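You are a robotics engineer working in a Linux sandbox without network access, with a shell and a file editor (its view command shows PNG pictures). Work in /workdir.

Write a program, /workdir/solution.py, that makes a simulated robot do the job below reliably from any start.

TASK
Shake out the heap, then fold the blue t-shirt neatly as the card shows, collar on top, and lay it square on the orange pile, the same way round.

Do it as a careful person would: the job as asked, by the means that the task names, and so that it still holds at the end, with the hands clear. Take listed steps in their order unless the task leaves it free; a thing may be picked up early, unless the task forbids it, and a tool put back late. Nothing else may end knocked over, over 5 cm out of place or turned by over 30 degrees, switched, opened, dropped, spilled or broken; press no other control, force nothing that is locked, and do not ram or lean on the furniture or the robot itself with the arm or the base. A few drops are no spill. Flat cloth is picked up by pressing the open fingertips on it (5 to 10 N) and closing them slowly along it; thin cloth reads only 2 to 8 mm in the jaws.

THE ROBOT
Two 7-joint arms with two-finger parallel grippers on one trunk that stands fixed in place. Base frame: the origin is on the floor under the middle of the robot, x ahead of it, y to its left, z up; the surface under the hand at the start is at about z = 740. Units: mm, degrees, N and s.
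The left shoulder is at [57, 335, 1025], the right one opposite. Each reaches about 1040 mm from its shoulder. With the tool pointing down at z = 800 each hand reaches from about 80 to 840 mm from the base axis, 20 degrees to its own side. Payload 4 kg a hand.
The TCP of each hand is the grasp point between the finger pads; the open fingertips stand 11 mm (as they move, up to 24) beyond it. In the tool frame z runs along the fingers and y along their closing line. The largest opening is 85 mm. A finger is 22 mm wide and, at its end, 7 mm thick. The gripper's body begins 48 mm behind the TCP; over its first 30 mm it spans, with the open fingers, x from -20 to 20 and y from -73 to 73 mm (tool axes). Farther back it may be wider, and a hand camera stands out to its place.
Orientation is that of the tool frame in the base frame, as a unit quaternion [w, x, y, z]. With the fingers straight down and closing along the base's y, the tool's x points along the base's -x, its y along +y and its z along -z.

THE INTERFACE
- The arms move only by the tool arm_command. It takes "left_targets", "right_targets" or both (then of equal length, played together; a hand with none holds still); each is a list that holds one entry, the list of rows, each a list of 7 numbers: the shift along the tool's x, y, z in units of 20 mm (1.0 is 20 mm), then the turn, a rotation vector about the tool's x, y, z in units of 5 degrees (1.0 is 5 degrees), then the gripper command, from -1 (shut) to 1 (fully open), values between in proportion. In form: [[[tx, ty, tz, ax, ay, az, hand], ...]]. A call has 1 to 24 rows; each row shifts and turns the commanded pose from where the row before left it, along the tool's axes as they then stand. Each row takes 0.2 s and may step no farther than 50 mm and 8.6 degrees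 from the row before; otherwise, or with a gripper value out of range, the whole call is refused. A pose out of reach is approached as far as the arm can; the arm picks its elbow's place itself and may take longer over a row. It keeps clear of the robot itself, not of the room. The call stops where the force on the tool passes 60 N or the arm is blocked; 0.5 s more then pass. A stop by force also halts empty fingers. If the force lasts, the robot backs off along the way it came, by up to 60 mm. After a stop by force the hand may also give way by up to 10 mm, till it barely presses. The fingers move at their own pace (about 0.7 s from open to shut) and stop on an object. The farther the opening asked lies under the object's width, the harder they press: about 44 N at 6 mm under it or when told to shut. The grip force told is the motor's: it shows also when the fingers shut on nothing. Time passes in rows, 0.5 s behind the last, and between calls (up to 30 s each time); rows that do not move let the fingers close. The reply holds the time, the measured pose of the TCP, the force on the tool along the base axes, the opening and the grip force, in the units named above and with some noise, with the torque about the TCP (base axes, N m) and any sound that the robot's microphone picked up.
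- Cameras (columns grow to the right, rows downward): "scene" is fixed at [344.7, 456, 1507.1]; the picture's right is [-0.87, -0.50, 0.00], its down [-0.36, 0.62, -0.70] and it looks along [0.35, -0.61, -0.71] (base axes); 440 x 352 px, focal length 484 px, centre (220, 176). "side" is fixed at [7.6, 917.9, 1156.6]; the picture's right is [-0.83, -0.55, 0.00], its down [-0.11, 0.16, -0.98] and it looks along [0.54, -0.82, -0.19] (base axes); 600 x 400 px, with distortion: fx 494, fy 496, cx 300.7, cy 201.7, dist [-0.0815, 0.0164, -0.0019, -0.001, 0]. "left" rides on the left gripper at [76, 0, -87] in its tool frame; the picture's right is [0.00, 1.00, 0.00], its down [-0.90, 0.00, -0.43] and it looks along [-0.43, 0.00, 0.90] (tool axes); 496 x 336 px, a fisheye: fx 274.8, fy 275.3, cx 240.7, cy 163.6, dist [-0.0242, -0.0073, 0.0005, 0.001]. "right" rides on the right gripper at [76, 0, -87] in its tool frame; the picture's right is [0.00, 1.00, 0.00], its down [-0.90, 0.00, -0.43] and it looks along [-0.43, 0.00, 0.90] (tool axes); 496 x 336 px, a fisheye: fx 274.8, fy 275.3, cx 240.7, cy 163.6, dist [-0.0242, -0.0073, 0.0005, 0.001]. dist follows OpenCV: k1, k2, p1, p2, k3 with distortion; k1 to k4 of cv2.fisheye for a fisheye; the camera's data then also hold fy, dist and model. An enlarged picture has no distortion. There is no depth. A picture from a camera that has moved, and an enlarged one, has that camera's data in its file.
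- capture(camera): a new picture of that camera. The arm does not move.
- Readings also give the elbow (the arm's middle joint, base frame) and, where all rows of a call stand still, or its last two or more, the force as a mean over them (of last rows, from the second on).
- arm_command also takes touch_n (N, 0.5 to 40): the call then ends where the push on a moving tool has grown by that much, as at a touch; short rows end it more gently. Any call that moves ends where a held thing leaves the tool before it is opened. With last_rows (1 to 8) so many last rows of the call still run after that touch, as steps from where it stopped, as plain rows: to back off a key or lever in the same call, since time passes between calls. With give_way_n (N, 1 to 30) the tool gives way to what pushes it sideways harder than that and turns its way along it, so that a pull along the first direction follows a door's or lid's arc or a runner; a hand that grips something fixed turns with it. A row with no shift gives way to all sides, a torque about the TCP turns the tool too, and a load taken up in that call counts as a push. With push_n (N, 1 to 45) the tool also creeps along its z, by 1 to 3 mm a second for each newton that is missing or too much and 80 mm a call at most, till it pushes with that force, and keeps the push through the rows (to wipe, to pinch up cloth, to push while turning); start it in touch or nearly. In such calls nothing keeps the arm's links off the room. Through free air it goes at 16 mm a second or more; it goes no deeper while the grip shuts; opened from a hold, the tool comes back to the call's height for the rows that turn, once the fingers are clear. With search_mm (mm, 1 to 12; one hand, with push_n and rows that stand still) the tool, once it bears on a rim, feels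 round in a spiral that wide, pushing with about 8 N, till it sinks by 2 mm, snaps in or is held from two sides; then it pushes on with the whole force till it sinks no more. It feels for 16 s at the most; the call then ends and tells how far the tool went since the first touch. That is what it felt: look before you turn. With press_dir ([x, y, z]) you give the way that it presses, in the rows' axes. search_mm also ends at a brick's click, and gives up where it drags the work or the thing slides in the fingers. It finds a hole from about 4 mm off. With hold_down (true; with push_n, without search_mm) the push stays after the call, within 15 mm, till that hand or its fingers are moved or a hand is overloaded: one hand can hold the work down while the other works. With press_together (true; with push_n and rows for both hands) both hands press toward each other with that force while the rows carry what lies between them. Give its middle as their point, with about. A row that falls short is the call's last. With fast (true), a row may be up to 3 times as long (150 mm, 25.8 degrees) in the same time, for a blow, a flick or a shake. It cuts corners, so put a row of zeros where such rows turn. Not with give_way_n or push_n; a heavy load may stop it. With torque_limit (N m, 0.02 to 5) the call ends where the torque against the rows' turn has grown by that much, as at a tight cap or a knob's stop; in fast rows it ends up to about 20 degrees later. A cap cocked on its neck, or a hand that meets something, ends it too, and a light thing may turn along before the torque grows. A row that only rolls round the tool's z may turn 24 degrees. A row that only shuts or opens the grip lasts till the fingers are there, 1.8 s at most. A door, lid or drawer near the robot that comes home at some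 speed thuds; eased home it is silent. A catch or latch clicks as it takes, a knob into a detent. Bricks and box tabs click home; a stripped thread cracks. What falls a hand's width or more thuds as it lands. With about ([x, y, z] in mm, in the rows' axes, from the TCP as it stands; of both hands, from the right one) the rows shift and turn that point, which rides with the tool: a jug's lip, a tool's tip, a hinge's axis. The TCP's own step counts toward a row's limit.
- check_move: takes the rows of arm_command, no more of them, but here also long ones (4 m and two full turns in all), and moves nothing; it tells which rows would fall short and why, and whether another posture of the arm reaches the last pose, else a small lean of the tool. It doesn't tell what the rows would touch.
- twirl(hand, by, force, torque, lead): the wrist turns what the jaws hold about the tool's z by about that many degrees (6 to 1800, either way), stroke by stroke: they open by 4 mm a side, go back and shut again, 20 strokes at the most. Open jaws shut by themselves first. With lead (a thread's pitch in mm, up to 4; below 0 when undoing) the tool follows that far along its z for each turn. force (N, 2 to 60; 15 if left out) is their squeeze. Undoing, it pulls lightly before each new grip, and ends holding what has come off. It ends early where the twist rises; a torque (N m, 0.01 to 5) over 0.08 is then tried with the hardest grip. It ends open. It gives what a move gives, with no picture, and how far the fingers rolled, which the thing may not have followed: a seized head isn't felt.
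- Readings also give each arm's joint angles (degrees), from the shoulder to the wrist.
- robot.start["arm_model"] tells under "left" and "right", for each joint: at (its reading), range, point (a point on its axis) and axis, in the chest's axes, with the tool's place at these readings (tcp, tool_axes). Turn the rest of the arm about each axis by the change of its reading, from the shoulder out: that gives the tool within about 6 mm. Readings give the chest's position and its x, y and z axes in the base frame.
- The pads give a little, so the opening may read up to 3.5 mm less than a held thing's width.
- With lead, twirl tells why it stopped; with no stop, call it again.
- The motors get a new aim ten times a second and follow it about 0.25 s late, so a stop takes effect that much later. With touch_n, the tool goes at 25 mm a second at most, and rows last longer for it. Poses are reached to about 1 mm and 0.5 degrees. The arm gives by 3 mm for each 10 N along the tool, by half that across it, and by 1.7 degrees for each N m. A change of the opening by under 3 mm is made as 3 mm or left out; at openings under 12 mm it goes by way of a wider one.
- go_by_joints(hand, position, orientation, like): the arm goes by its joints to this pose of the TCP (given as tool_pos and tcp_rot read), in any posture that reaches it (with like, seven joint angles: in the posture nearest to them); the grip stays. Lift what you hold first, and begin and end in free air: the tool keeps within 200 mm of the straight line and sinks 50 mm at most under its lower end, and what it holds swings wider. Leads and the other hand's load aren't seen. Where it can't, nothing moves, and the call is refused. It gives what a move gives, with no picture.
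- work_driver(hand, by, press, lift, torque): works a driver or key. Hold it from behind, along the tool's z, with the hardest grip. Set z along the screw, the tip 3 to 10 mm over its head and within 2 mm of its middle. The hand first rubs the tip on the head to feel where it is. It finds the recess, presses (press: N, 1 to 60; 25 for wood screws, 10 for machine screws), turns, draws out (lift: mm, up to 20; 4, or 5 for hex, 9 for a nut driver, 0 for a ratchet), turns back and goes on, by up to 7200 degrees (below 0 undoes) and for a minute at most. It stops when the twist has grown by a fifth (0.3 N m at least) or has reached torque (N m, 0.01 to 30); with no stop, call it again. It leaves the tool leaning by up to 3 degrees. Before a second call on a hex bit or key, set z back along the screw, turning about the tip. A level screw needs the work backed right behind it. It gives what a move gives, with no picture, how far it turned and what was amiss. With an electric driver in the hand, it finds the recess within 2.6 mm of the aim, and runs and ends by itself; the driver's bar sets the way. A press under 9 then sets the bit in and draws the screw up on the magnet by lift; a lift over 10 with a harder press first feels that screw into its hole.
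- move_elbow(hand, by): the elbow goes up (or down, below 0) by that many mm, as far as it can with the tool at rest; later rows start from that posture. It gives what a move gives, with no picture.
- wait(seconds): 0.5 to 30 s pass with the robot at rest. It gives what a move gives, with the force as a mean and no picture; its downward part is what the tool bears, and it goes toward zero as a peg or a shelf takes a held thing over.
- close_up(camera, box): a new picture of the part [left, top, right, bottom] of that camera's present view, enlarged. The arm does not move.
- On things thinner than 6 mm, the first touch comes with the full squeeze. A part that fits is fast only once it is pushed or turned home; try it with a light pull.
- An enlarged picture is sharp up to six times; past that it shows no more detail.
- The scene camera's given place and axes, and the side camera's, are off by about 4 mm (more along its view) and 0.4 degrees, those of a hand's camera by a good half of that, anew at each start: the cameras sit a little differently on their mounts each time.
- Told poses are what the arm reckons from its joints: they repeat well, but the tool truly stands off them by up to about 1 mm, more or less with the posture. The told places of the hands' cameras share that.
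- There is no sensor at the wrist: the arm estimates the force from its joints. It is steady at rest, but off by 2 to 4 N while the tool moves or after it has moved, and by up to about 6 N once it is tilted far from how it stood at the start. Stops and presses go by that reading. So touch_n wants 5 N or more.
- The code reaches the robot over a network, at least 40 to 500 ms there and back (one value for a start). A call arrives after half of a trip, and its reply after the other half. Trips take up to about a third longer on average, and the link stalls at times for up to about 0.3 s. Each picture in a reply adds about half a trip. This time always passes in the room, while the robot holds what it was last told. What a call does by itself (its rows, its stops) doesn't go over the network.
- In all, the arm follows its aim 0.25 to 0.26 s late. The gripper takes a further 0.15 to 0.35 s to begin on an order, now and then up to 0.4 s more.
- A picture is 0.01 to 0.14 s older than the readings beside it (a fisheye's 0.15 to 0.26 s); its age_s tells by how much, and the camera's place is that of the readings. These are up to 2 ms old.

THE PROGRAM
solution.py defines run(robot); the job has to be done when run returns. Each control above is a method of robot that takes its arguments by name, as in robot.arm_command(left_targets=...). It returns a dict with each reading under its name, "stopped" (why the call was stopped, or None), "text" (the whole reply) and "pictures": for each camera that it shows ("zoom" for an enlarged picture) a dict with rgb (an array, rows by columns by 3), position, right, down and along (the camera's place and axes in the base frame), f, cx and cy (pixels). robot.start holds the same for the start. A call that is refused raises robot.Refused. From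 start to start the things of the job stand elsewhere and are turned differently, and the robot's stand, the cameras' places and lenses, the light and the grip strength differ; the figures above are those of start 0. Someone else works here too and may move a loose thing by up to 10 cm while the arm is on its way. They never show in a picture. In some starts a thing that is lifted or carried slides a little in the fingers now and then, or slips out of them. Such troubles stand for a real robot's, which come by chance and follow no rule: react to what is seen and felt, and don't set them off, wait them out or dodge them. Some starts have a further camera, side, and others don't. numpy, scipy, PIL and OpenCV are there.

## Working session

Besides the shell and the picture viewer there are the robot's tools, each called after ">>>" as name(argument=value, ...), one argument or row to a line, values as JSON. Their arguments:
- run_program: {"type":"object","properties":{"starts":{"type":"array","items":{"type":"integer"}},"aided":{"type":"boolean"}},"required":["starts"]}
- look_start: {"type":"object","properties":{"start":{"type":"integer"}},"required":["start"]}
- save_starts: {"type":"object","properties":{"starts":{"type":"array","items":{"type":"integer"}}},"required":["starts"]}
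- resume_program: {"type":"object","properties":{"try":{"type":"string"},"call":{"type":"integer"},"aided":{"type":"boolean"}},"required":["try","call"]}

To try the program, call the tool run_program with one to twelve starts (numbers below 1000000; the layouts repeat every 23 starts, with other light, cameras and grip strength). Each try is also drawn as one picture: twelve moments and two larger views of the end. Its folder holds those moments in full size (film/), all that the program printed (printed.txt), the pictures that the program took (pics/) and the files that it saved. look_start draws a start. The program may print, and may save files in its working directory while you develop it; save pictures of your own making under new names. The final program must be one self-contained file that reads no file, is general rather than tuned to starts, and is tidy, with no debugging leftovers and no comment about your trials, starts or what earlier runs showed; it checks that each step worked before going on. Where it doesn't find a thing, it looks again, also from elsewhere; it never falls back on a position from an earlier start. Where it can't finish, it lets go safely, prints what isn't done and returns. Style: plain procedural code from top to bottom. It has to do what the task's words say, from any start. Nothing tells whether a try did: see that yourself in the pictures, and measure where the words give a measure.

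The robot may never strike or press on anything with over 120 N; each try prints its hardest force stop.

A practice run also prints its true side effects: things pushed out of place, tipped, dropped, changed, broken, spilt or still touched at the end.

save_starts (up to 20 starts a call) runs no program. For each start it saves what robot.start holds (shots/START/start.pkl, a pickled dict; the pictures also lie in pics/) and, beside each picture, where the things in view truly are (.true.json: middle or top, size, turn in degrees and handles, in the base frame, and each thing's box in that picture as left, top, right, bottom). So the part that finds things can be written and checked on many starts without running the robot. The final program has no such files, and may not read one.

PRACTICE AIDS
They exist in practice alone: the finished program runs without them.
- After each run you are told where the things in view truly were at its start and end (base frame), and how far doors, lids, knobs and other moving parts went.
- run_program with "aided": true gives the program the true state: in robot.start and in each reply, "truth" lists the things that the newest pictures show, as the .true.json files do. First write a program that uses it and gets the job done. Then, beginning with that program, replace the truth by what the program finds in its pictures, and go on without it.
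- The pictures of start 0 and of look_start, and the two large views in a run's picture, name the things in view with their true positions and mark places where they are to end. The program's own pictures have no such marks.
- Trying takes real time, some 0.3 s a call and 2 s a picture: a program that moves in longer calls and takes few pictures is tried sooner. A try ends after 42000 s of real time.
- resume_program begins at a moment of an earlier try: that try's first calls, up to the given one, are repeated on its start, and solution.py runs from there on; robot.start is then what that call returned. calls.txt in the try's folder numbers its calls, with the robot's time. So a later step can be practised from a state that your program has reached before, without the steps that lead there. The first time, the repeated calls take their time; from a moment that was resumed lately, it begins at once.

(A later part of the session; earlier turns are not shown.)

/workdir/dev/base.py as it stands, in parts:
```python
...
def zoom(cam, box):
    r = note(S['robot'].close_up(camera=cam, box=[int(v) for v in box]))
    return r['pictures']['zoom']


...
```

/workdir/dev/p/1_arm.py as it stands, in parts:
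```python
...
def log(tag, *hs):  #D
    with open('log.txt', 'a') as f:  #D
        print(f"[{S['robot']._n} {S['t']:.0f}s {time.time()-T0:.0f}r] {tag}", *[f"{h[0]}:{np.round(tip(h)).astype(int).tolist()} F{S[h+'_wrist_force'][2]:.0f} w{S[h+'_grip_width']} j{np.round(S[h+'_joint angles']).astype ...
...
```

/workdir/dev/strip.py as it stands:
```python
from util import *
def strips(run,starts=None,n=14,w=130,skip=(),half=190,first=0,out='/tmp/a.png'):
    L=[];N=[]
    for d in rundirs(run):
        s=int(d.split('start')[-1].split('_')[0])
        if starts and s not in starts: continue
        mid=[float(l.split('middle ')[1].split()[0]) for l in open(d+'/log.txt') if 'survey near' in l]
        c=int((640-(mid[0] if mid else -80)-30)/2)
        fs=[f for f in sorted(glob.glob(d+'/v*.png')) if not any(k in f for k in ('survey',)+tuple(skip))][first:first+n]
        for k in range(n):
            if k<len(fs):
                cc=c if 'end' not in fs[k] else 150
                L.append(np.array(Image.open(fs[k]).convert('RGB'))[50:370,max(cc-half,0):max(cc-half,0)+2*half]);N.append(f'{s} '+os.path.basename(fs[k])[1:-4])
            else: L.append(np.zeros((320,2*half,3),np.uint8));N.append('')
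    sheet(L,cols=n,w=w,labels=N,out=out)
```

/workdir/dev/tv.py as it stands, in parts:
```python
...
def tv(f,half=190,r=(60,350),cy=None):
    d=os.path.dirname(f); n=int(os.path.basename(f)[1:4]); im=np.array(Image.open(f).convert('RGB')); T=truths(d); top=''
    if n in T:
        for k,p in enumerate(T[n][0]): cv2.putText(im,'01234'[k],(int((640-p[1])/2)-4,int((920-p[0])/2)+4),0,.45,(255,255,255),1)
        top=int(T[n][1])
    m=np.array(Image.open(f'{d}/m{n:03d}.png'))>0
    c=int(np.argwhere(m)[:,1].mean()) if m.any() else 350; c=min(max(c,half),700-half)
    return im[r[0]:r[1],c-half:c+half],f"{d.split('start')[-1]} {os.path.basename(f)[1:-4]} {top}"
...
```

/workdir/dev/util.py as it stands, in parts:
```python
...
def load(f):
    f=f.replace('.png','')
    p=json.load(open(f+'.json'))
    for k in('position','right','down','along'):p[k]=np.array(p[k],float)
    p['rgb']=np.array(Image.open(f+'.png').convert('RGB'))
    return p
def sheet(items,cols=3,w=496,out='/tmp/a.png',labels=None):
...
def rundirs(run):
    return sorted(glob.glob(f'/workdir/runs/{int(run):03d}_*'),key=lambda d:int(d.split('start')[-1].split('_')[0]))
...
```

>>> run_program(
  starts=[35,36,37,38,39,40,41,42,46,47,48,49],
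  aided=true,
)

```text
start 35: the program ran to its end; ended at 338 s after 105 calls; force stops 0; side effects: none; picture: runs/023_start35/film.png
truly, at the start (base frame, mm): blue t-shirt middle [620.0, -48.0, 768.0], its own corners (two of the hem, then the upper outer ends) [[570.0, -5.0, 742.0], [559.0, -96.0, 742.0], [576.0, -134.0, 741.0], [614.0, 45.0, 741.0]], the middle of its top edge [702.0, -108.0, 742.0], 20% lying open; folded orange t-shirt middle [481.0, 396.0, 771.0], turned -109.0 degrees; folded orange t-shirt middle [490.0, 399.0, 750.0], turned -112.0 degrees; folding card middle [893.0, 124.0, 873.0], turned -91.0 degrees
truly, at the end (base frame, mm): blue t-shirt middle [471.0, 398.0, 795.0], its own corners (two of the hem, then the upper outer ends) [[578.0, 434.0, 788.0], [537.0, 343.0, 785.0], [514.0, 415.0, 795.0], [480.0, 345.0, 803.0]], the middle of its top edge [562.0, 347.0, 783.0], 26% lying open; folded orange t-shirt middle [481.0, 396.0, 771.0], turned -109.0 degrees; folded orange t-shirt middle [490.0, 399.0, 750.0], turned -112.0 degrees
The shirt is folded and lies on the pile.

start 36: the program ran to its end; ended at 330 s after 103 calls; force stops 0; side effects: none; picture: runs/023_start36/film.png
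truly, at the start (base frame, mm): blue t-shirt middle [663.0, -152.0, 768.0], its own corners (two of the hem, then the upper outer ends) [[601.0, -131.0, 742.0], [626.0, -220.0, 742.0], [655.0, -248.0, 741.0], [623.0, -68.0, 741.0]], the middle of its top edge [762.0, -178.0, 742.0], 20% lying open; folded orange t-shirt middle [453.0, 295.0, 771.0], turned -90.0 degrees; folded orange t-shirt middle [463.0, 298.0, 750.0], turned -92.0 degrees; folding card middle [913.0, 35.0, 873.0], turned -91.0 degrees
truly, at the end (base frame, mm): blue t-shirt middle [552.0, -139.0, 745.0], its own corners (two of the hem, then the upper outer ends) [[777.0, -87.0, 755.0], [771.0, -246.0, 755.0], [461.0, -342.0, 751.0], [450.0, -179.0, 759.0]], the middle of its top edge [356.0, -112.0, 742.0], 70% lying open

start 37: the program ran to its end; ended at 286 s after 84 calls; force stops 0; side effects: fair tee is still touched; picture: runs/023_start37/film.png
truly, at the start (base frame, mm): blue t-shirt middle [577.0, -137.0, 768.0], its own corners (two of the hem, then the upper outer ends) [[514.0, -121.0, 742.0], [544.0, -207.0, 742.0], [576.0, -234.0, 741.0], [531.0, -56.0, 741.0]], the middle of its top edge [677.0, -155.0, 742.0], 21% lying open; folded orange t-shirt middle [442.0, 295.0, 771.0], turned -95.0 degrees; folded orange t-shirt middle [452.0, 293.0, 750.0], turned -98.0 degrees; folding card middle [859.0, -86.0, 873.0], turned -90.0 degrees
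truly, at the end (base frame, mm): blue t-shirt middle [487.0, -46.0, 760.0], its own corners (two of the hem, then the upper outer ends) [[376.0, 210.0, 817.0], [428.0, 12.0, 765.0], [570.0, -232.0, 752.0], [456.0, -110.0, 752.0]], the middle of its top edge [580.0, -157.0, 753.0], 33% lying open; folded orange t-shirt middle [442.0, 295.0, 771.0], turned -95.0 degrees; folded orange t-shirt middle [452.0, 293.0, 750.0], turned -98.0 degrees

start 38: the program ran to its end; ended at 355 s after 116 calls; force stops 0; side effects: none; picture: runs/023_start38/film.png
truly, at the start (base frame, mm): blue t-shirt middle [632.0, -79.0, 768.0], its own corners (two of the hem, then the upper outer ends) [[576.0, -44.0, 742.0], [579.0, -136.0, 742.0], [601.0, -171.0, 741.0], [612.0, 12.0, 741.0]], the middle of its top edge [722.0, -127.0, 742.0], 20% lying open; folded orange t-shirt middle [408.0, 394.0, 771.0], turned -91.0 degrees; folded orange t-shirt middle [418.0, 397.0, 750.0], turned -93.0 degrees
truly, at the end (base frame, mm): blue t-shirt middle [416.0, 160.0, 763.0], its own corners (two of the hem, then the upper outer ends) [[463.0, 111.0, 742.0], [331.0, 12.0, 743.0], [439.0, 31.0, 741.0], [404.0, 186.0, 790.0]], the middle of its top edge [478.0, 109.0, 768.0], 25% lying open

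start 39: the program ran to its end; ended at 302 s after 91 calls; force stops 0; side effects: none; picture: runs/023_start39/film.png
truly, at the start (base frame, mm): blue t-shirt middle [602.0, -101.0, 768.0], its own corners (two of the hem, then the upper outer ends) [[536.0, -95.0, 742.0], [581.0, -175.0, 742.0], [616.0, -196.0, 741.0], [543.0, -28.0, 741.0]], the middle of its top edge [703.0, -102.0, 742.0], 20% lying open; folded orange t-shirt middle [417.0, 342.0, 771.0], turned -88.0 degrees; folded orange t-shirt middle [428.0, 348.0, 750.0], turned -90.0 degrees; folding card middle [858.0, -35.0, 873.0], turned -86.0 degrees
truly, at the end (base frame, mm): blue t-shirt middle [439.0, -57.0, 751.0], its own corners (two of the hem, then the upper outer ends) [[585.0, -240.0, 750.0], [404.0, -233.0, 748.0], [454.0, 105.0, 742.0], [408.0, -167.0, 771.0]], the middle of its top edge [360.0, 89.0, 760.0], 42% lying open

start 40: the program ran to its end; ended at 315 s after 91 calls; force stops 0; side effects: none; picture: runs/023_start40/film.png
truly, at the start (base frame, mm): blue t-shirt middle [586.0, -188.0, 768.0], its own corners (two of the hem, then the upper outer ends) [[527.0, -160.0, 742.0], [541.0, -251.0, 742.0], [566.0, -283.0, 741.0], [556.0, -100.0, 741.0]], the middle of its top edge [681.0, -224.0, 742.0], 20% lying open; folded orange t-shirt middle [482.0, 194.0, 771.0], turned -94.0 degrees; folded orange t-shirt middle [492.0, 194.0, 750.0], turned -96.0 degrees; folding card middle [877.0, -52.0, 873.0], turned -87.0 degrees
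truly, at the end (base frame, mm): blue t-shirt middle [501.0, -203.0, 747.0], its own corners (two of the hem, then the upper outer ends) [[689.0, -71.0, 742.0], [687.0, -375.0, 746.0], [420.0, -427.0, 753.0], [419.0, 41.0, 752.0]], the middle of its top edge [511.0, -191.0, 746.0], 66% lying open

start 41: the program ran to its end; ended at 330 s after 92 calls; force stops 0; side effects: none; picture: runs/023_start41/film.png
truly, at the start (base frame, mm): blue t-shirt middle [555.0, -72.0, 768.0], its own corners (two of the hem, then the upper outer ends) [[504.0, -30.0, 742.0], [495.0, -122.0, 742.0], [512.0, -159.0, 741.0], [548.0, 21.0, 741.0]], the middle of its top edge [638.0, -131.0, 742.0], 20% lying open; folding card middle [820.0, 93.0, 873.0], turned -91.0 degrees; folded orange t-shirt middle [381.0, 392.0, 771.0], turned -73.0 degrees; folded orange t-shirt middle [390.0, 404.0, 750.0], turned -76.0 degrees
truly, at the end (base frame, mm): blue t-shirt middle [456.0, -15.0, 746.0], its own corners (two of the hem, then the upper outer ends) [[657.0, 142.0, 746.0], [662.0, -169.0, 742.0], [367.0, -244.0, 762.0], [359.0, 227.0, 751.0]], the middle of its top edge [434.0, -11.0, 748.0], 73% lying open

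start 42: the program ran to its end; ended at 296 s after 97 calls; force stops 0; side effects: none; picture: runs/023_start42/film.png
truly, at the start (base frame, mm): blue t-shirt middle [599.0, -127.0, 768.0], its own corners (two of the hem, then the upper outer ends) [[544.0, -91.0, 742.0], [545.0, -182.0, 742.0], [566.0, -218.0, 741.0], [582.0, -35.0, 741.0]], the middle of its top edge [688.0, -177.0, 742.0], 21% lying open; folded orange t-shirt middle [399.0, 344.0, 771.0], turned -89.0 degrees; folded orange t-shirt middle [409.0, 348.0, 750.0], turned -91.0 degrees
truly, at the end (base frame, mm): blue t-shirt middle [384.0, 347.0, 794.0], its own corners (two of the hem, then the upper outer ends) [[483.0, 426.0, 788.0], [467.0, 307.0, 789.0], [428.0, 371.0, 786.0], [409.0, 296.0, 798.0]], the middle of its top edge [498.0, 373.0, 783.0], 28% lying open; folded orange t-shirt middle [399.0, 344.0, 771.0], turned -89.0 degrees; folded orange t-shirt middle [409.0, 348.0, 750.0], turned -91.0 degrees
The shirt is folded and lies on the pile.

start 46: the program ran to its end; ended at 361 s after 116 calls; force stops 0; side effects: none; picture: runs/023_start46/film.png
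truly, at the start (base frame, mm): blue t-shirt middle [573.0, 13.0, 768.0], its own corners (two of the hem, then the upper outer ends) [[522.0, 55.0, 742.0], [513.0, -37.0, 742.0], [530.0, -74.0, 741.0], [566.0, 106.0, 741.0]], the middle of its top edge [656.0, -46.0, 742.0], 20% lying open; folded orange t-shirt middle [435.0, 391.0, 771.0], turned -94.0 degrees; folded orange t-shirt middle [445.0, 391.0, 750.0], turned -96.0 degrees
truly, at the end (base frame, mm): blue t-shirt middle [422.0, 152.0, 762.0], its own corners (two of the hem, then the upper outer ends) [[447.0, 97.0, 742.0], [389.0, 37.0, 750.0], [482.0, 66.0, 757.0], [519.0, 129.0, 741.0]], the middle of its top edge [411.0, 91.0, 766.0], 25% lying open

start 47: the program ran to its end; ended at 286 s after 86 calls; force stops 0; side effects: none; picture: runs/023_start47/film.png
truly, at the start (base frame, mm): blue t-shirt middle [637.0, -36.0, 768.0], its own corners (two of the hem, then the upper outer ends) [[574.0, -19.0, 742.0], [604.0, -106.0, 742.0], [635.0, -133.0, 741.0], [591.0, 45.0, 741.0]], the middle of its top edge [737.0, -55.0, 742.0], 21% lying open; folded orange t-shirt middle [450.0, 394.0, 771.0], turned -89.0 degrees; folded orange t-shirt middle [460.0, 398.0, 750.0], turned -91.0 degrees
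truly, at the end (base frame, mm): blue t-shirt middle [487.0, -149.0, 754.0], its own corners (two of the hem, then the upper outer ends) [[443.0, -421.0, 756.0], [584.0, -162.0, 746.0], [478.0, 63.0, 741.0], [555.0, -177.0, 741.0]], the middle of its top edge [540.0, 2.0, 768.0], 38% lying open

start 48: the program ran to its end; ended at 330 s after 94 calls; force stops 0; side effects: none; picture: runs/023_start48/film.png
truly, at the start (base frame, mm): blue t-shirt middle [607.0, -13.0, 768.0], its own corners (two of the hem, then the upper outer ends) [[548.0, 16.0, 742.0], [561.0, -75.0, 742.0], [585.0, -107.0, 741.0], [579.0, 76.0, 741.0]], the middle of its top edge [701.0, -51.0, 742.0], 21% lying open; folded orange t-shirt middle [399.0, 344.0, 771.0], turned -89.0 degrees; folded orange t-shirt middle [409.0, 348.0, 750.0], turned -91.0 degrees
truly, at the end (base frame, mm): blue t-shirt middle [490.0, -28.0, 746.0], its own corners (two of the hem, then the upper outer ends) [[683.0, 107.0, 751.0], [685.0, -180.0, 742.0], [413.0, -191.0, 741.0], [394.0, 148.0, 743.0]], the middle of its top edge [306.0, -23.0, 742.0], 82% lying open

start 49: the program ran to its end; ended at 323 s after 85 calls; force stops 0; side effects: none; picture: runs/023_start49/film.png
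truly, at the start (base frame, mm): blue t-shirt middle [616.0, -103.0, 768.0], its own corners (two of the hem, then the upper outer ends) [[551.0, -108.0, 742.0], [608.0, -180.0, 742.0], [646.0, -194.0, 741.0], [546.0, -41.0, 741.0]], the middle of its top edge [717.0, -87.0, 742.0], 20% lying open; folded orange t-shirt middle [491.0, 294.0, 771.0], turned -94.0 degrees; folded orange t-shirt middle [501.0, 293.0, 750.0], turned -97.0 degrees
truly, at the end (base frame, mm): blue t-shirt middle [520.0, -122.0, 745.0], its own corners (two of the hem, then the upper outer ends) [[730.0, 39.0, 750.0], [721.0, -251.0, 742.0], [486.0, -315.0, 763.0], [397.0, 114.0, 746.0]], the middle of its top edge [323.0, -133.0, 742.0], 90% lying open
```

```bash
cd /workdir/dev; rm -f /tmp/a.png; cat > sm.py <<'E'
import sys,re
from util import rundirs
for d in rundirs(sys.argv[1]):
    out=[]
    for l in open(d+'/log.txt'):
        t=l.split('] ',1)[1].strip(); n=l[1:].split()[0]
        if t.startswith('variant'): out.append('V'+t[8:])
        elif t.startswith('measure'):
            g=lambda k:re.search(k+r'=(\[.*?\]|\S+)',t)[1].replace('.0','').replace(' ','')
            L=float(g('length'))
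            out.append(f"{n}:d{L:.0f}" if L<360 else f"{n}:FLAT{L:.0f} sl{g('sleeves')} w{g('hem_waves')}/{g('side_waves')}"+(' UP' if 'True' in t else ''))
        elif t.startswith('beyond'): out.append('('+t[7:].replace(' extra ',',')+')')
        elif t.startswith('put_down'): out.append(n+':PUT'+'/'.join(re.findall(r' w([\d.]+)',t)))
        elif t.startswith('STOP') and 'as much as was asked' not in t: out.append(n+':STOP '+re.sub(r'stopped in |out of reach, approached as far as the arm can: ','',t[5:])[:70])
        elif t.startswith(('packet','stack','faults')): out.append('\n     '+t)
        elif t.startswith('side ') and 'bad' in t: out.append(t)
        elif t.startswith('TIME'): out.append('TIMEUP')
    print(d.split('start')[-1],l.split(']')[0][1:],' '.join(out))
E
python3 sm.py 23; python3 - <<E
from strip import *
strips(23,n=12,w=160,first=2,skip=('side','carry'))
E
```

```text
35 106 338s 3679r V2 1 53:d274 (-10,-3) 60:FLAT414 sl[243,241] w9/42 
     packet [425.   7.] az 0.7 200 x 170 fill 0.973 
     stack excess [-10. -15.] shift [-5. -3.] turn -0.2 out 9 emblem [-18. -13.] 3592.0 bare 320.0 fill 0.895 
     faults [] 
     stack excess [ -9. -14.] shift [-4. -2.] turn 0.1 out 7 emblem [-18. -14.] 3340.0 bare 0.0 fill 0.897
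36 104 330s 3658r V1 1 46:d301 (20,-22) 53:FLAT408 sl[227,145] w8/22 (50,15) 60:FLAT391 sl[175,190] w7/24 (50,15) 67:FLAT411 sl[183,187] w8/22 92:d273 (20,-22) 98:FLAT431 sl[256,239] w5/8 TIMEUP
37 85 286s 3646r V0 0 TIMEUP
38 117 353s 3637r V2 1 45:d285 (-10,-3) 51:d349 (50,15) 58:FLAT424 sl[218,208] w9/10 
     packet [438.  -7.] az 3.2 211 x 185 fill 0.906 
     stack excess [17. -2.] shift [ 5. -4.] turn -8.6 out 8 emblem [-25.  -8.] 3636.0 bare 0.0 fill 0.827 
     faults ['it lies askew'] 
     stack excess [ 8. -7.] shift [ 5. -6.] turn -3.1 out 6 emblem [-23.  -4.] 3348.0 bare 0.0 fill 0.945 TIMEUP
39 92 302s 3707r V2 0 47:d335 48:PUT0.6/2.6 52:d343 (-10,-3) TIMEUP
40 92 314s 3712r V2 1 46:d338 (-10,-3) 53:FLAT400 sl[217,194] w17/28 (50,15) 60:FLAT397 sl[168,197] w20/16 (50,15) 67:FLAT367 sl[174,175] w40/32 TIMEUP
41 93 329s 3782r V2 0 55:d334 (-10,-3) 62:FLAT376 sl[233,222] w12/14 (50,15) 69:FLAT413 sl[184,188] w17/26 TIMEUP
42 98 296s 3129r V0 1 45:d298 (50,-36) 52:FLAT434 sl[246,234] w8/10 
     packet [374. -60.] az 0.0 214 x 184 fill 0.934 
     stack excess [-3. -0.] shift [-3.  3.] turn 3.9 out 5 emblem [-23.  12.] 2612.0 bare 248.0 fill 0.895 
     faults [] 
     stack excess [-1.  0.] shift [-3.  3.] turn 3.7 out 5 emblem [-27.  12.] 2684.0 bare 256.0 fill 0.897
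46 117 360s 3853r V2 0 45:d245 (-10,-3) 51:d316 (50,15) 58:FLAT421 sl[215,206] w5/8 
     packet [429.   5.] az 6.2 210 x 176 fill 0.943 
     stack excess [3. 8.] shift [4. 2.] turn -11.4 out 13 emblem [-23. -20.] 3556.0 bare 1008.0 fill 0.816 
     faults ['it lies askew', 'its collar is not in the middle'] 
     stack excess [3. 9.] shift [6. 2.] turn -11.5 out 13 emblem [-23. -20.] 3488.0 bare 812.0 fill 0.795 TIMEUP
47 87 286s 3614r V2 0 69:d283 (-10,-3) TIMEUP
48 95 329s 3704r V2 1 45:d331 46:PUT0.0/2.0 50:d334 (-10,-3) 57:FLAT444 sl[206,194] w12/20 81:d309 (-10,-3) 88:FLAT407 sl[208,237] w7/6 (50,15) TIMEUP
49 86 321s 3758r V2 1 49:STOP row 4 (right hand): the held thing left the tool; the commanded pose i 49:PUT3.6/0.0 79:d287 (-10,-3) TIMEUP
```

View /tmp/a.png

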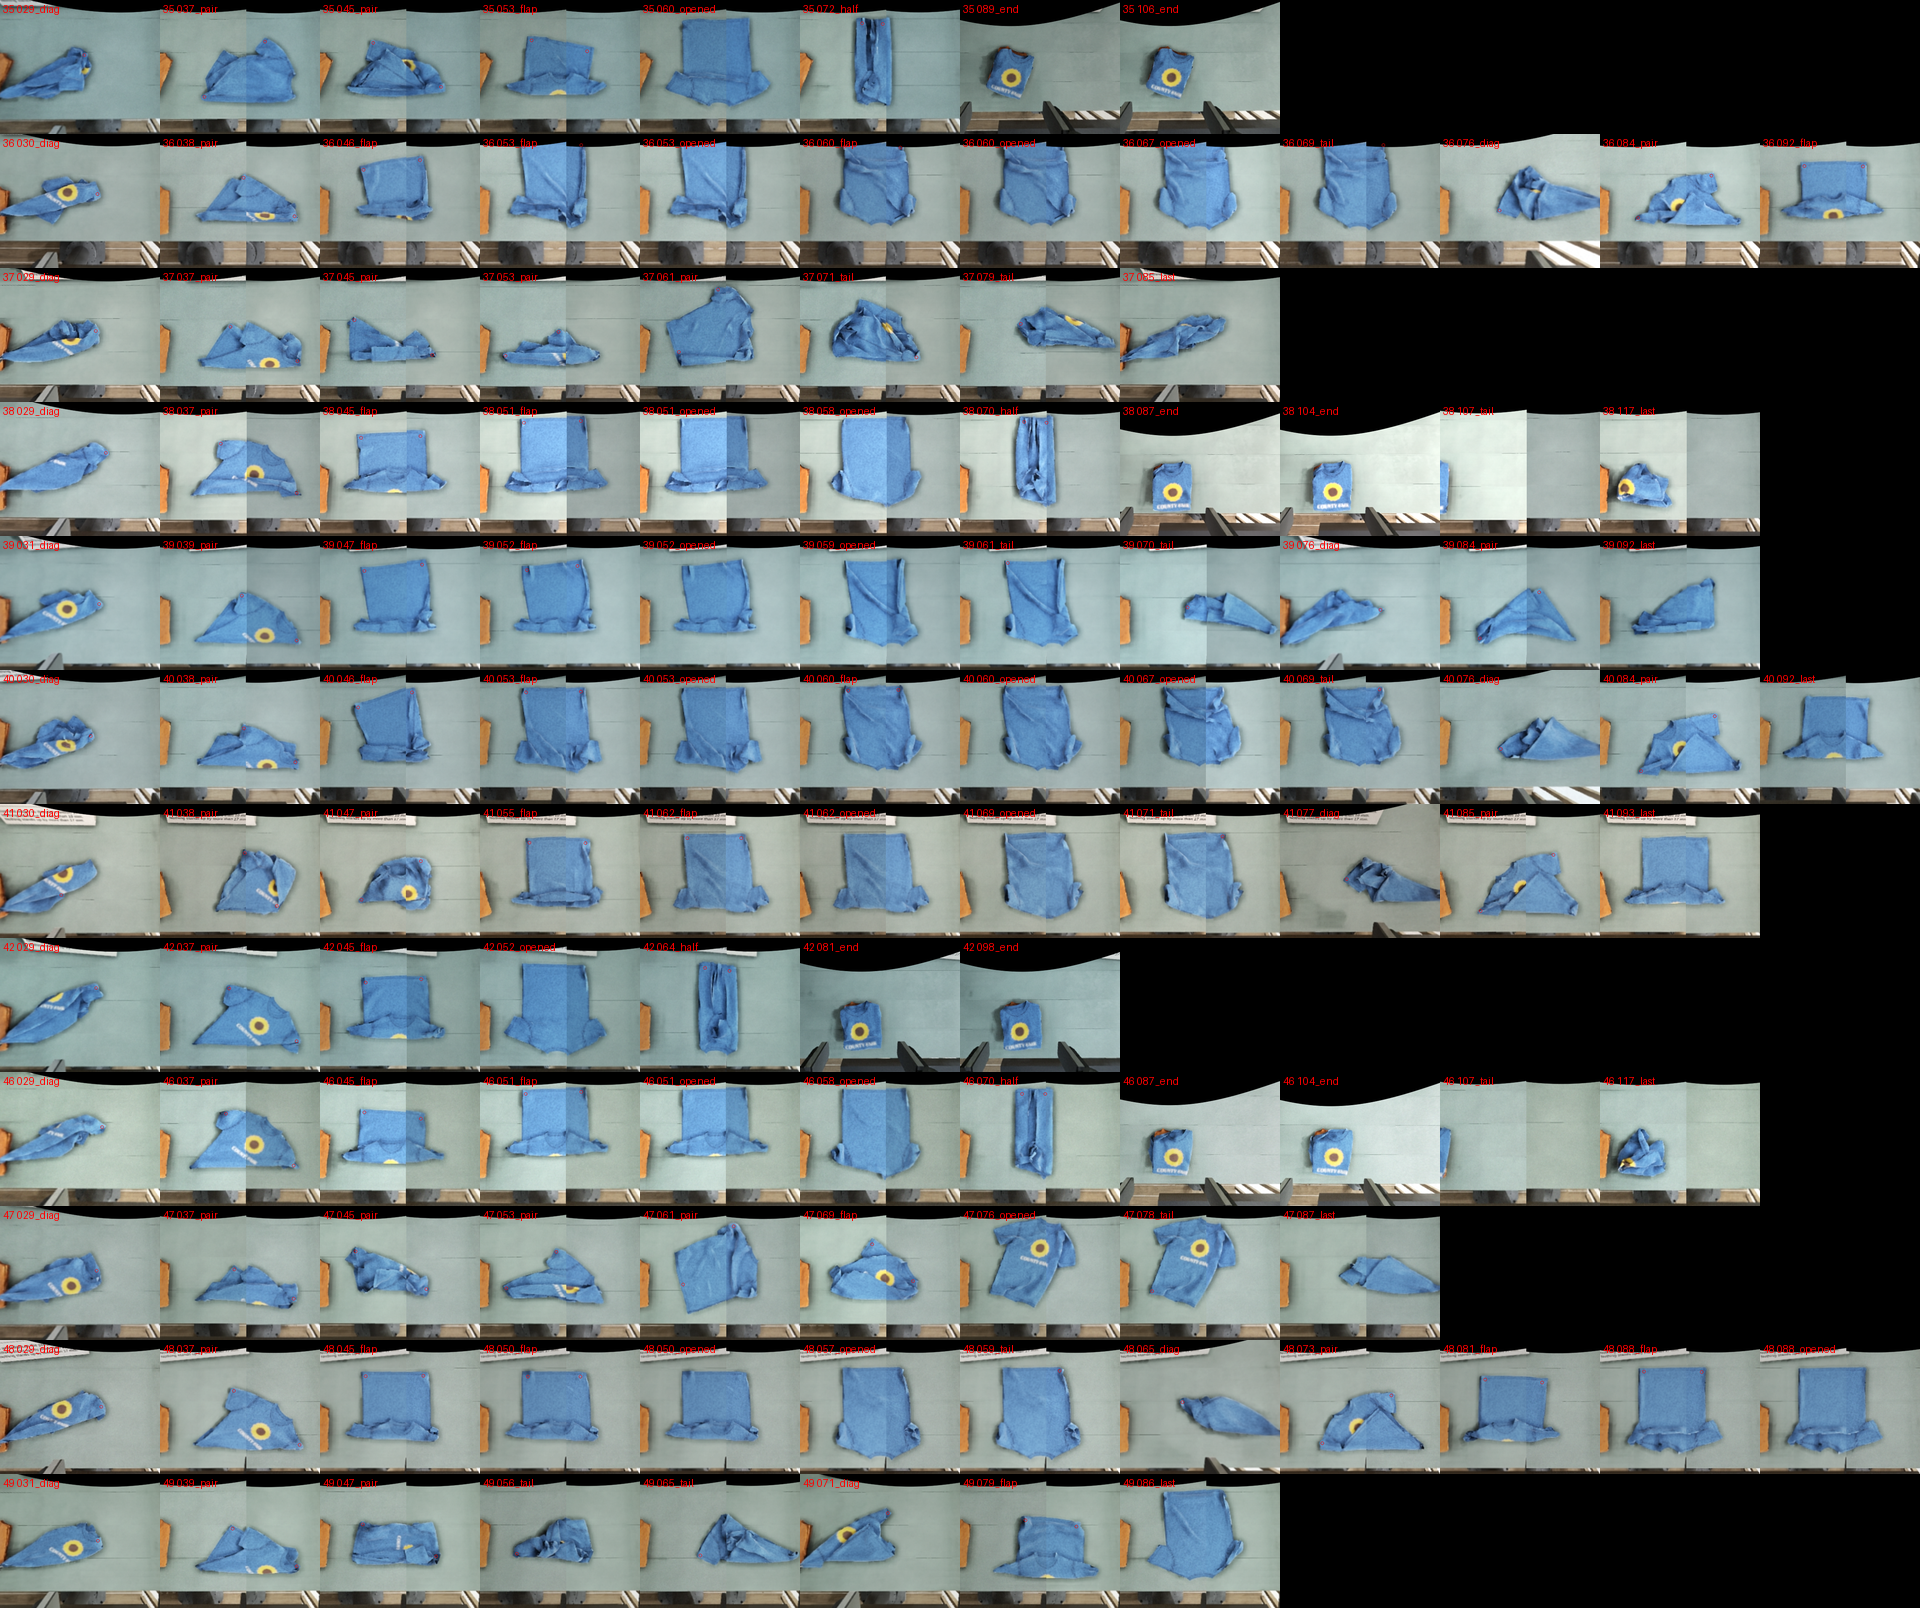

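```bash
cd /workdir/dev; rm -f /tmp/a.png; sed -i 's/truth (\\\[\\\[.\*\\\]\\\]) (/truth (\\[\\[\\S*\\]\\]) (/' tv.py; python3 - <<E
from tv import *
L=[];N=[]
for d in rundirs(23):
    fs=sorted(glob.glob(d+'/v*.png'))[2:5]
    for f in fs: a,b=tv(f,half=160,r=(110,340));L.append(a);N.append(b)
sheet(L,cols=6,w=310,labels=N)
E
for d in ../runs/023_*; do echo $(basename $d) $(grep -m3 "\] pinch" $d/log.txt | grep -o " w[0-9.]*") $(grep -m1 "\] stretched" $d/log.txt | sed 's/j\[[^]]*\]//g; s/.*stretched//'); done
```

```text
023_start35 w7.2 w2.8 w6.4 l:[735,163,1149] F0 w2.4 r:[735,-278,1151] F1 w3.2
023_start36 w4.8 w5.3 w6.4 l:[735,79,1149] F0 w3.7 r:[734,-397,1149] F-2 w6.0
023_start37 w6.8 w3.6 w6.0 l:[734,87,1150] F-1 w3.6 r:[735,-409,1149] F-0 w4.8
023_start38 w3.1 w3.1 w2.8 l:[735,198,1149] F2 w3.1 r:[735,-318,1150] F1 w2.8
023_start39 w5.8 w3.5 w7.7 l:[734,143,1151] F-1 w3.5 r:[735,-357,1150] F-3 w6.7
023_start40 w6.8 w7.3 w5.5 l:[734,-21,1149] F-1 w4.0 r:[735,-494,1150] F0 w4.8
023_start41 w6.8 w3.2 w5.0 l:[717,80,1149] F-1 w2.9 r:[717,-211,1151] F2 w5.0
023_start42 w2.8 w3.2 w6.9 l:[732,153,1151] F-1 w3.2 r:[732,-361,1150] F-2 w3.2
023_start46 w5.9 w3.6 w3.3 l:[735,200,1151] F1 w3.6 r:[734,-314,1150] F0 w3.3
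023_start47 w7.2 w5.5 w6.5 l:[735,182,1149] F-0 w3.1 r:[735,-293,1150] F-2 w3.6
023_start48 w3.2 w4.0 w6.0 l:[724,152,1149] F-2 w3.5 r:[724,-362,1150] F1 w4.0
023_start49 w6.3 w4.8 w7.1 l:[735,87,1149] F-0 w4.4 r:[734,-404,1149] F-0 w6.3
```

View /tmp/a.png

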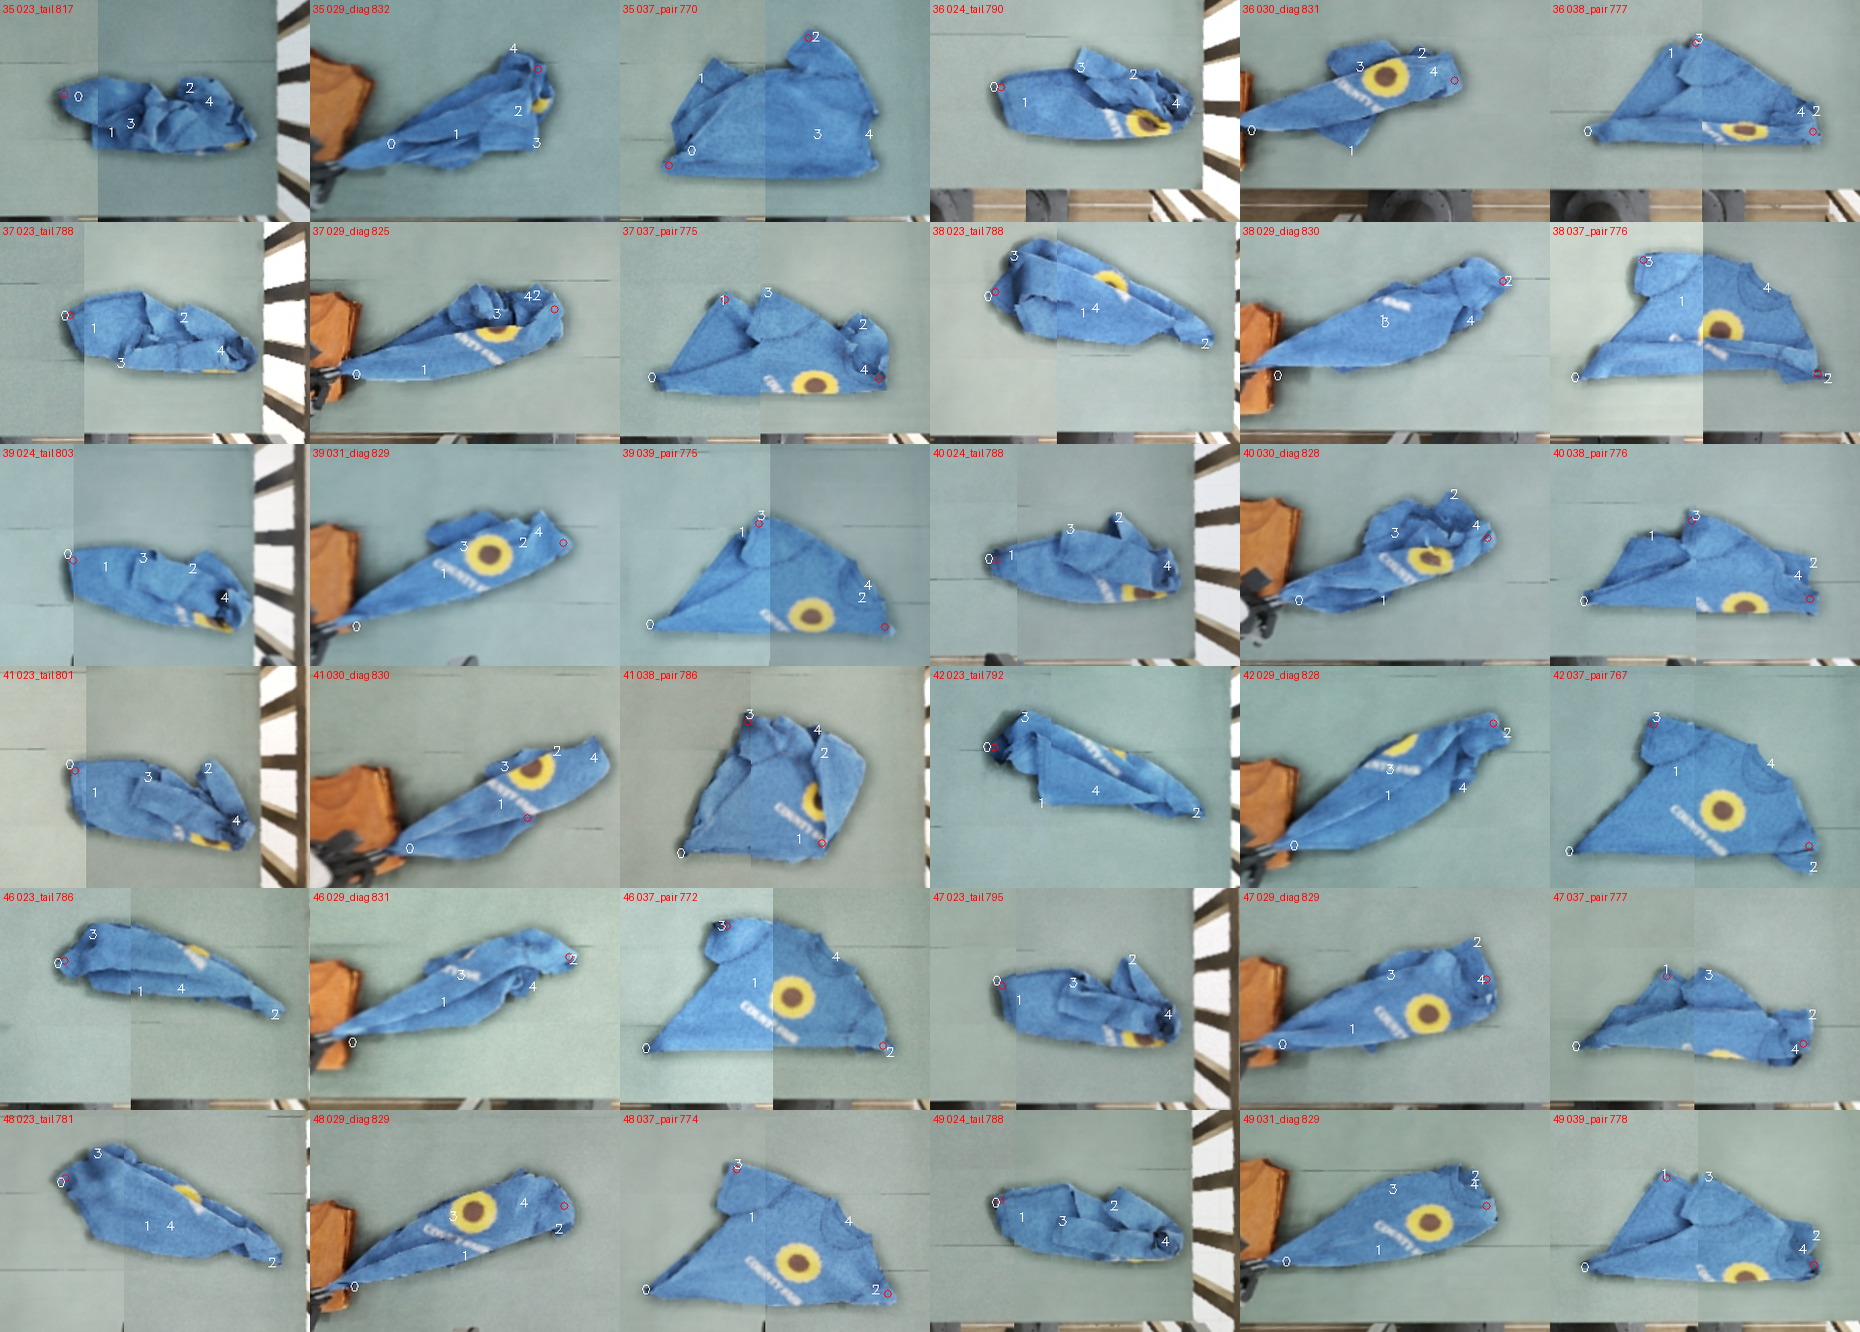

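```bash
cd /workdir/dev; rm -f /tmp/a.png; for s in 35 38 42 46; do grep -E "truth.*top8.*\[\[|\] pile" ../runs/023_start$s/log.txt | cut -c1-220 | tail -3; done; cat ../runs/023_start35/pics/$(ls ../runs/023_start35/pics | grep zoom.json | head -1); cat > stereo.py <<'E'
from util import *
def proj(p,P):
    rel=P-p['position']; z=rel@p['along']
    return np.stack([p['cx']+p['f']*(rel@p['right'])/z,p['cy']+p['f']*(rel@p['down'])/z],-1).astype(np.float32)
def heights(fa,fb,c,res=0.5,win=7):
    A,B=load(fa),load(fb)
    x,y=np.meshgrid(np.arange(c[0]+135,c[0]-135,-res),np.arange(c[1]+125,c[1]-125,-res),indexing='ij')
    zs=np.arange(770,835,1.5); cost=[]
    def hp(im):
        g=im.astype(np.float32).mean(2); g=cv2.GaussianBlur(g,(0,0),1.0)-cv2.GaussianBlur(g,(0,0),7); return g/np.sqrt(cv2.GaussianBlur(g*g,(0,0),10)+1)
    ga,gb=hp(A['rgb']),hp(B['rgb'])
    for z in zs:
        P=np.stack([x,y,np.full_like(x,z)],-1); u,v=proj(A,P),proj(B,P)
        a=cv2.remap(ga,u[...,0],u[...,1],1); b=cv2.remap(gb,v[...,0],v[...,1],1)
        cost.append(cv2.GaussianBlur(a*b,(0,0),win/res))
    cost=np.array(cost); H=zs[cost.argmax(0)]; conf=cost.max(0)
    H=cv2.medianBlur(H.astype(np.float32),5)
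    u=proj(A,np.stack([x,y,np.full_like(x,802)],-1)); im=cv2.remap(A['rgb'],u[...,0],u[...,1],1)
    return im,H,conf
def show_h(run,starts=None,first=False):
    L=[];N=[]
    for d in rundirs(run):
        s=int(d.split('start')[-1])
        z=sorted(glob.glob(d+'/pics/*zoom.png'))
        if len(z)<2 or (starts and s not in starts): continue
        c=[l for l in open(d+'/log.txt') if '] pile' in l][-1].split('pile [')[1].split(']')[0].split(); c=[float(v) for v in c]
        for k in (range(0,len(z),2) if first else [len(z)-2]):
            im,H,conf=heights(z[k],z[k+1],c)
            blue=(im[...,2].astype(int)-im[...,0]>35)|((im[...,0]>150)&(im[...,1]>140)&(im[...,2]<110)); blue=cv2.erode(cv2.morphologyEx(blue.astype(np.uint8),cv2.MORPH_CLOSE,np.ones((61,61))),np.ones((41,41)))>0
            h=cv2.applyColorMap(np.clip((H-785)*255/40,0,255).astype(np.uint8),cv2.COLORMAP_JET)[...,::-1].copy(); h[conf<0.15]=0
            q=np.percentile(H[blue&(conf>0.2)],[5,50,95]) if (blue&(conf>0.2)).any() else 0
            L+=[im,h];N+=[f'{s}',f'{np.round(q)}']
    return L,N
E
python3 - <<E
from stereo import *
L,N=show_h(23,first=True); sheet(L,cols=8,w=240,labels=N); print(N)
E
```

```text
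[80 280s 3104r] pile [477. 405.] az -18.9 221 x 180 [118. 130. 144. 150. 155. 162.]
[89 312s 3530r] truth [[576,434,790],[534,342,787],[515,416,796],[479,346,804],[558,348,783]] 0.26 top821.0 [[354,356,798],[552,282,798],[588,442,804],[410,506,802]]
[106 338s 3679r] truth [[578,434,788],[537,343,785],[514,415,795],[480,345,803],[562,347,783]] 0.26 top817.0 [[354,355,799],[553,282,799],[589,442,799],[407,506,798]]
[87 286s 2961r] truth [[474,439,796],[479,365,786],[423,355,791],[413,364,800],[525,389,784]] 0.28 top822.0 [[310,476,796],[308,308,804],[522,300,782],[488,479,801]]
[104 313s 3123r] truth [[476,439,793],[479,366,785],[423,355,790],[415,361,806],[525,390,784]] 0.28 top819.0 [[306,477,795],[308,308,804],[523,300,782],[494,473,793]]
[107 317s 3128r] truth [[476,439,793],[479,366,785],[423,355,790],[415,361,806],[525,390,784]] 0.28 top819.0 [[306,477,795],[308,308,804],[523,300,782],[494,473,793]]
[72 235s 2475r] pile [403. 346.] az 1.8 218 x 176 [117. 132. 141. 147. 157. 159.]
[81 270s 2984r] truth [[482,423,793],[467,307,790],[429,371,786],[410,297,799],[498,373,783]] 0.28 top819.0 [[293,426,807],[296,257,806],[500,264,785],[475,447,803]]
[98 296s 3129r] truth [[483,426,788],[467,307,789],[428,371,786],[409,296,798],[498,373,783]] 0.28 top817.0 [[290,426,804],[295,256,805],[501,264,786],[475,449,797]]
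[87 290s 3202r] truth [[513,500,750],[523,361,786],[442,398,800],[460,367,808],[548,369,786]] 0.28 top822.0 [[330,321,802],[541,291,786],[520,492,755],[339,481,789]]
[104 318s 3389r] truth [[508,499,743],[523,360,787],[442,396,797],[462,365,807],[549,369,783]] 0.29 top816.0 [[329,321,802],[543,291,784],[515,492,748],[339,481,789]]
[107 321s 3393r] truth [[508,499,743],[523,360,787],[442,396,797],[462,365,807],[549,369,783]] 0.29 top816.0 [[329,321,802],[543,291,784],[515,492,748],[339,481,789]]
{"position": [558.9, 350.0, 1174.6], "right": [-0.0, -1.0, 0.0046], "down": [-0.9724, 0.001, 0.2335], "along": [-0.2335, -0.0044, -0.9724], "f": 651.5, "cx": 357.2, "cy": 282.1, "age_s": 0.178}['35', '[800. 809. 818.]', '35', '[797. 808. 814.]', '38', '[792. 810. 821.]', '38', '[791. 808. 816.]', '42', '[788. 802. 809.]', '42', '[788. 800. 804.]', '46', '[798. 810. 821.]', '46', '[791. 808. 815.]']
```

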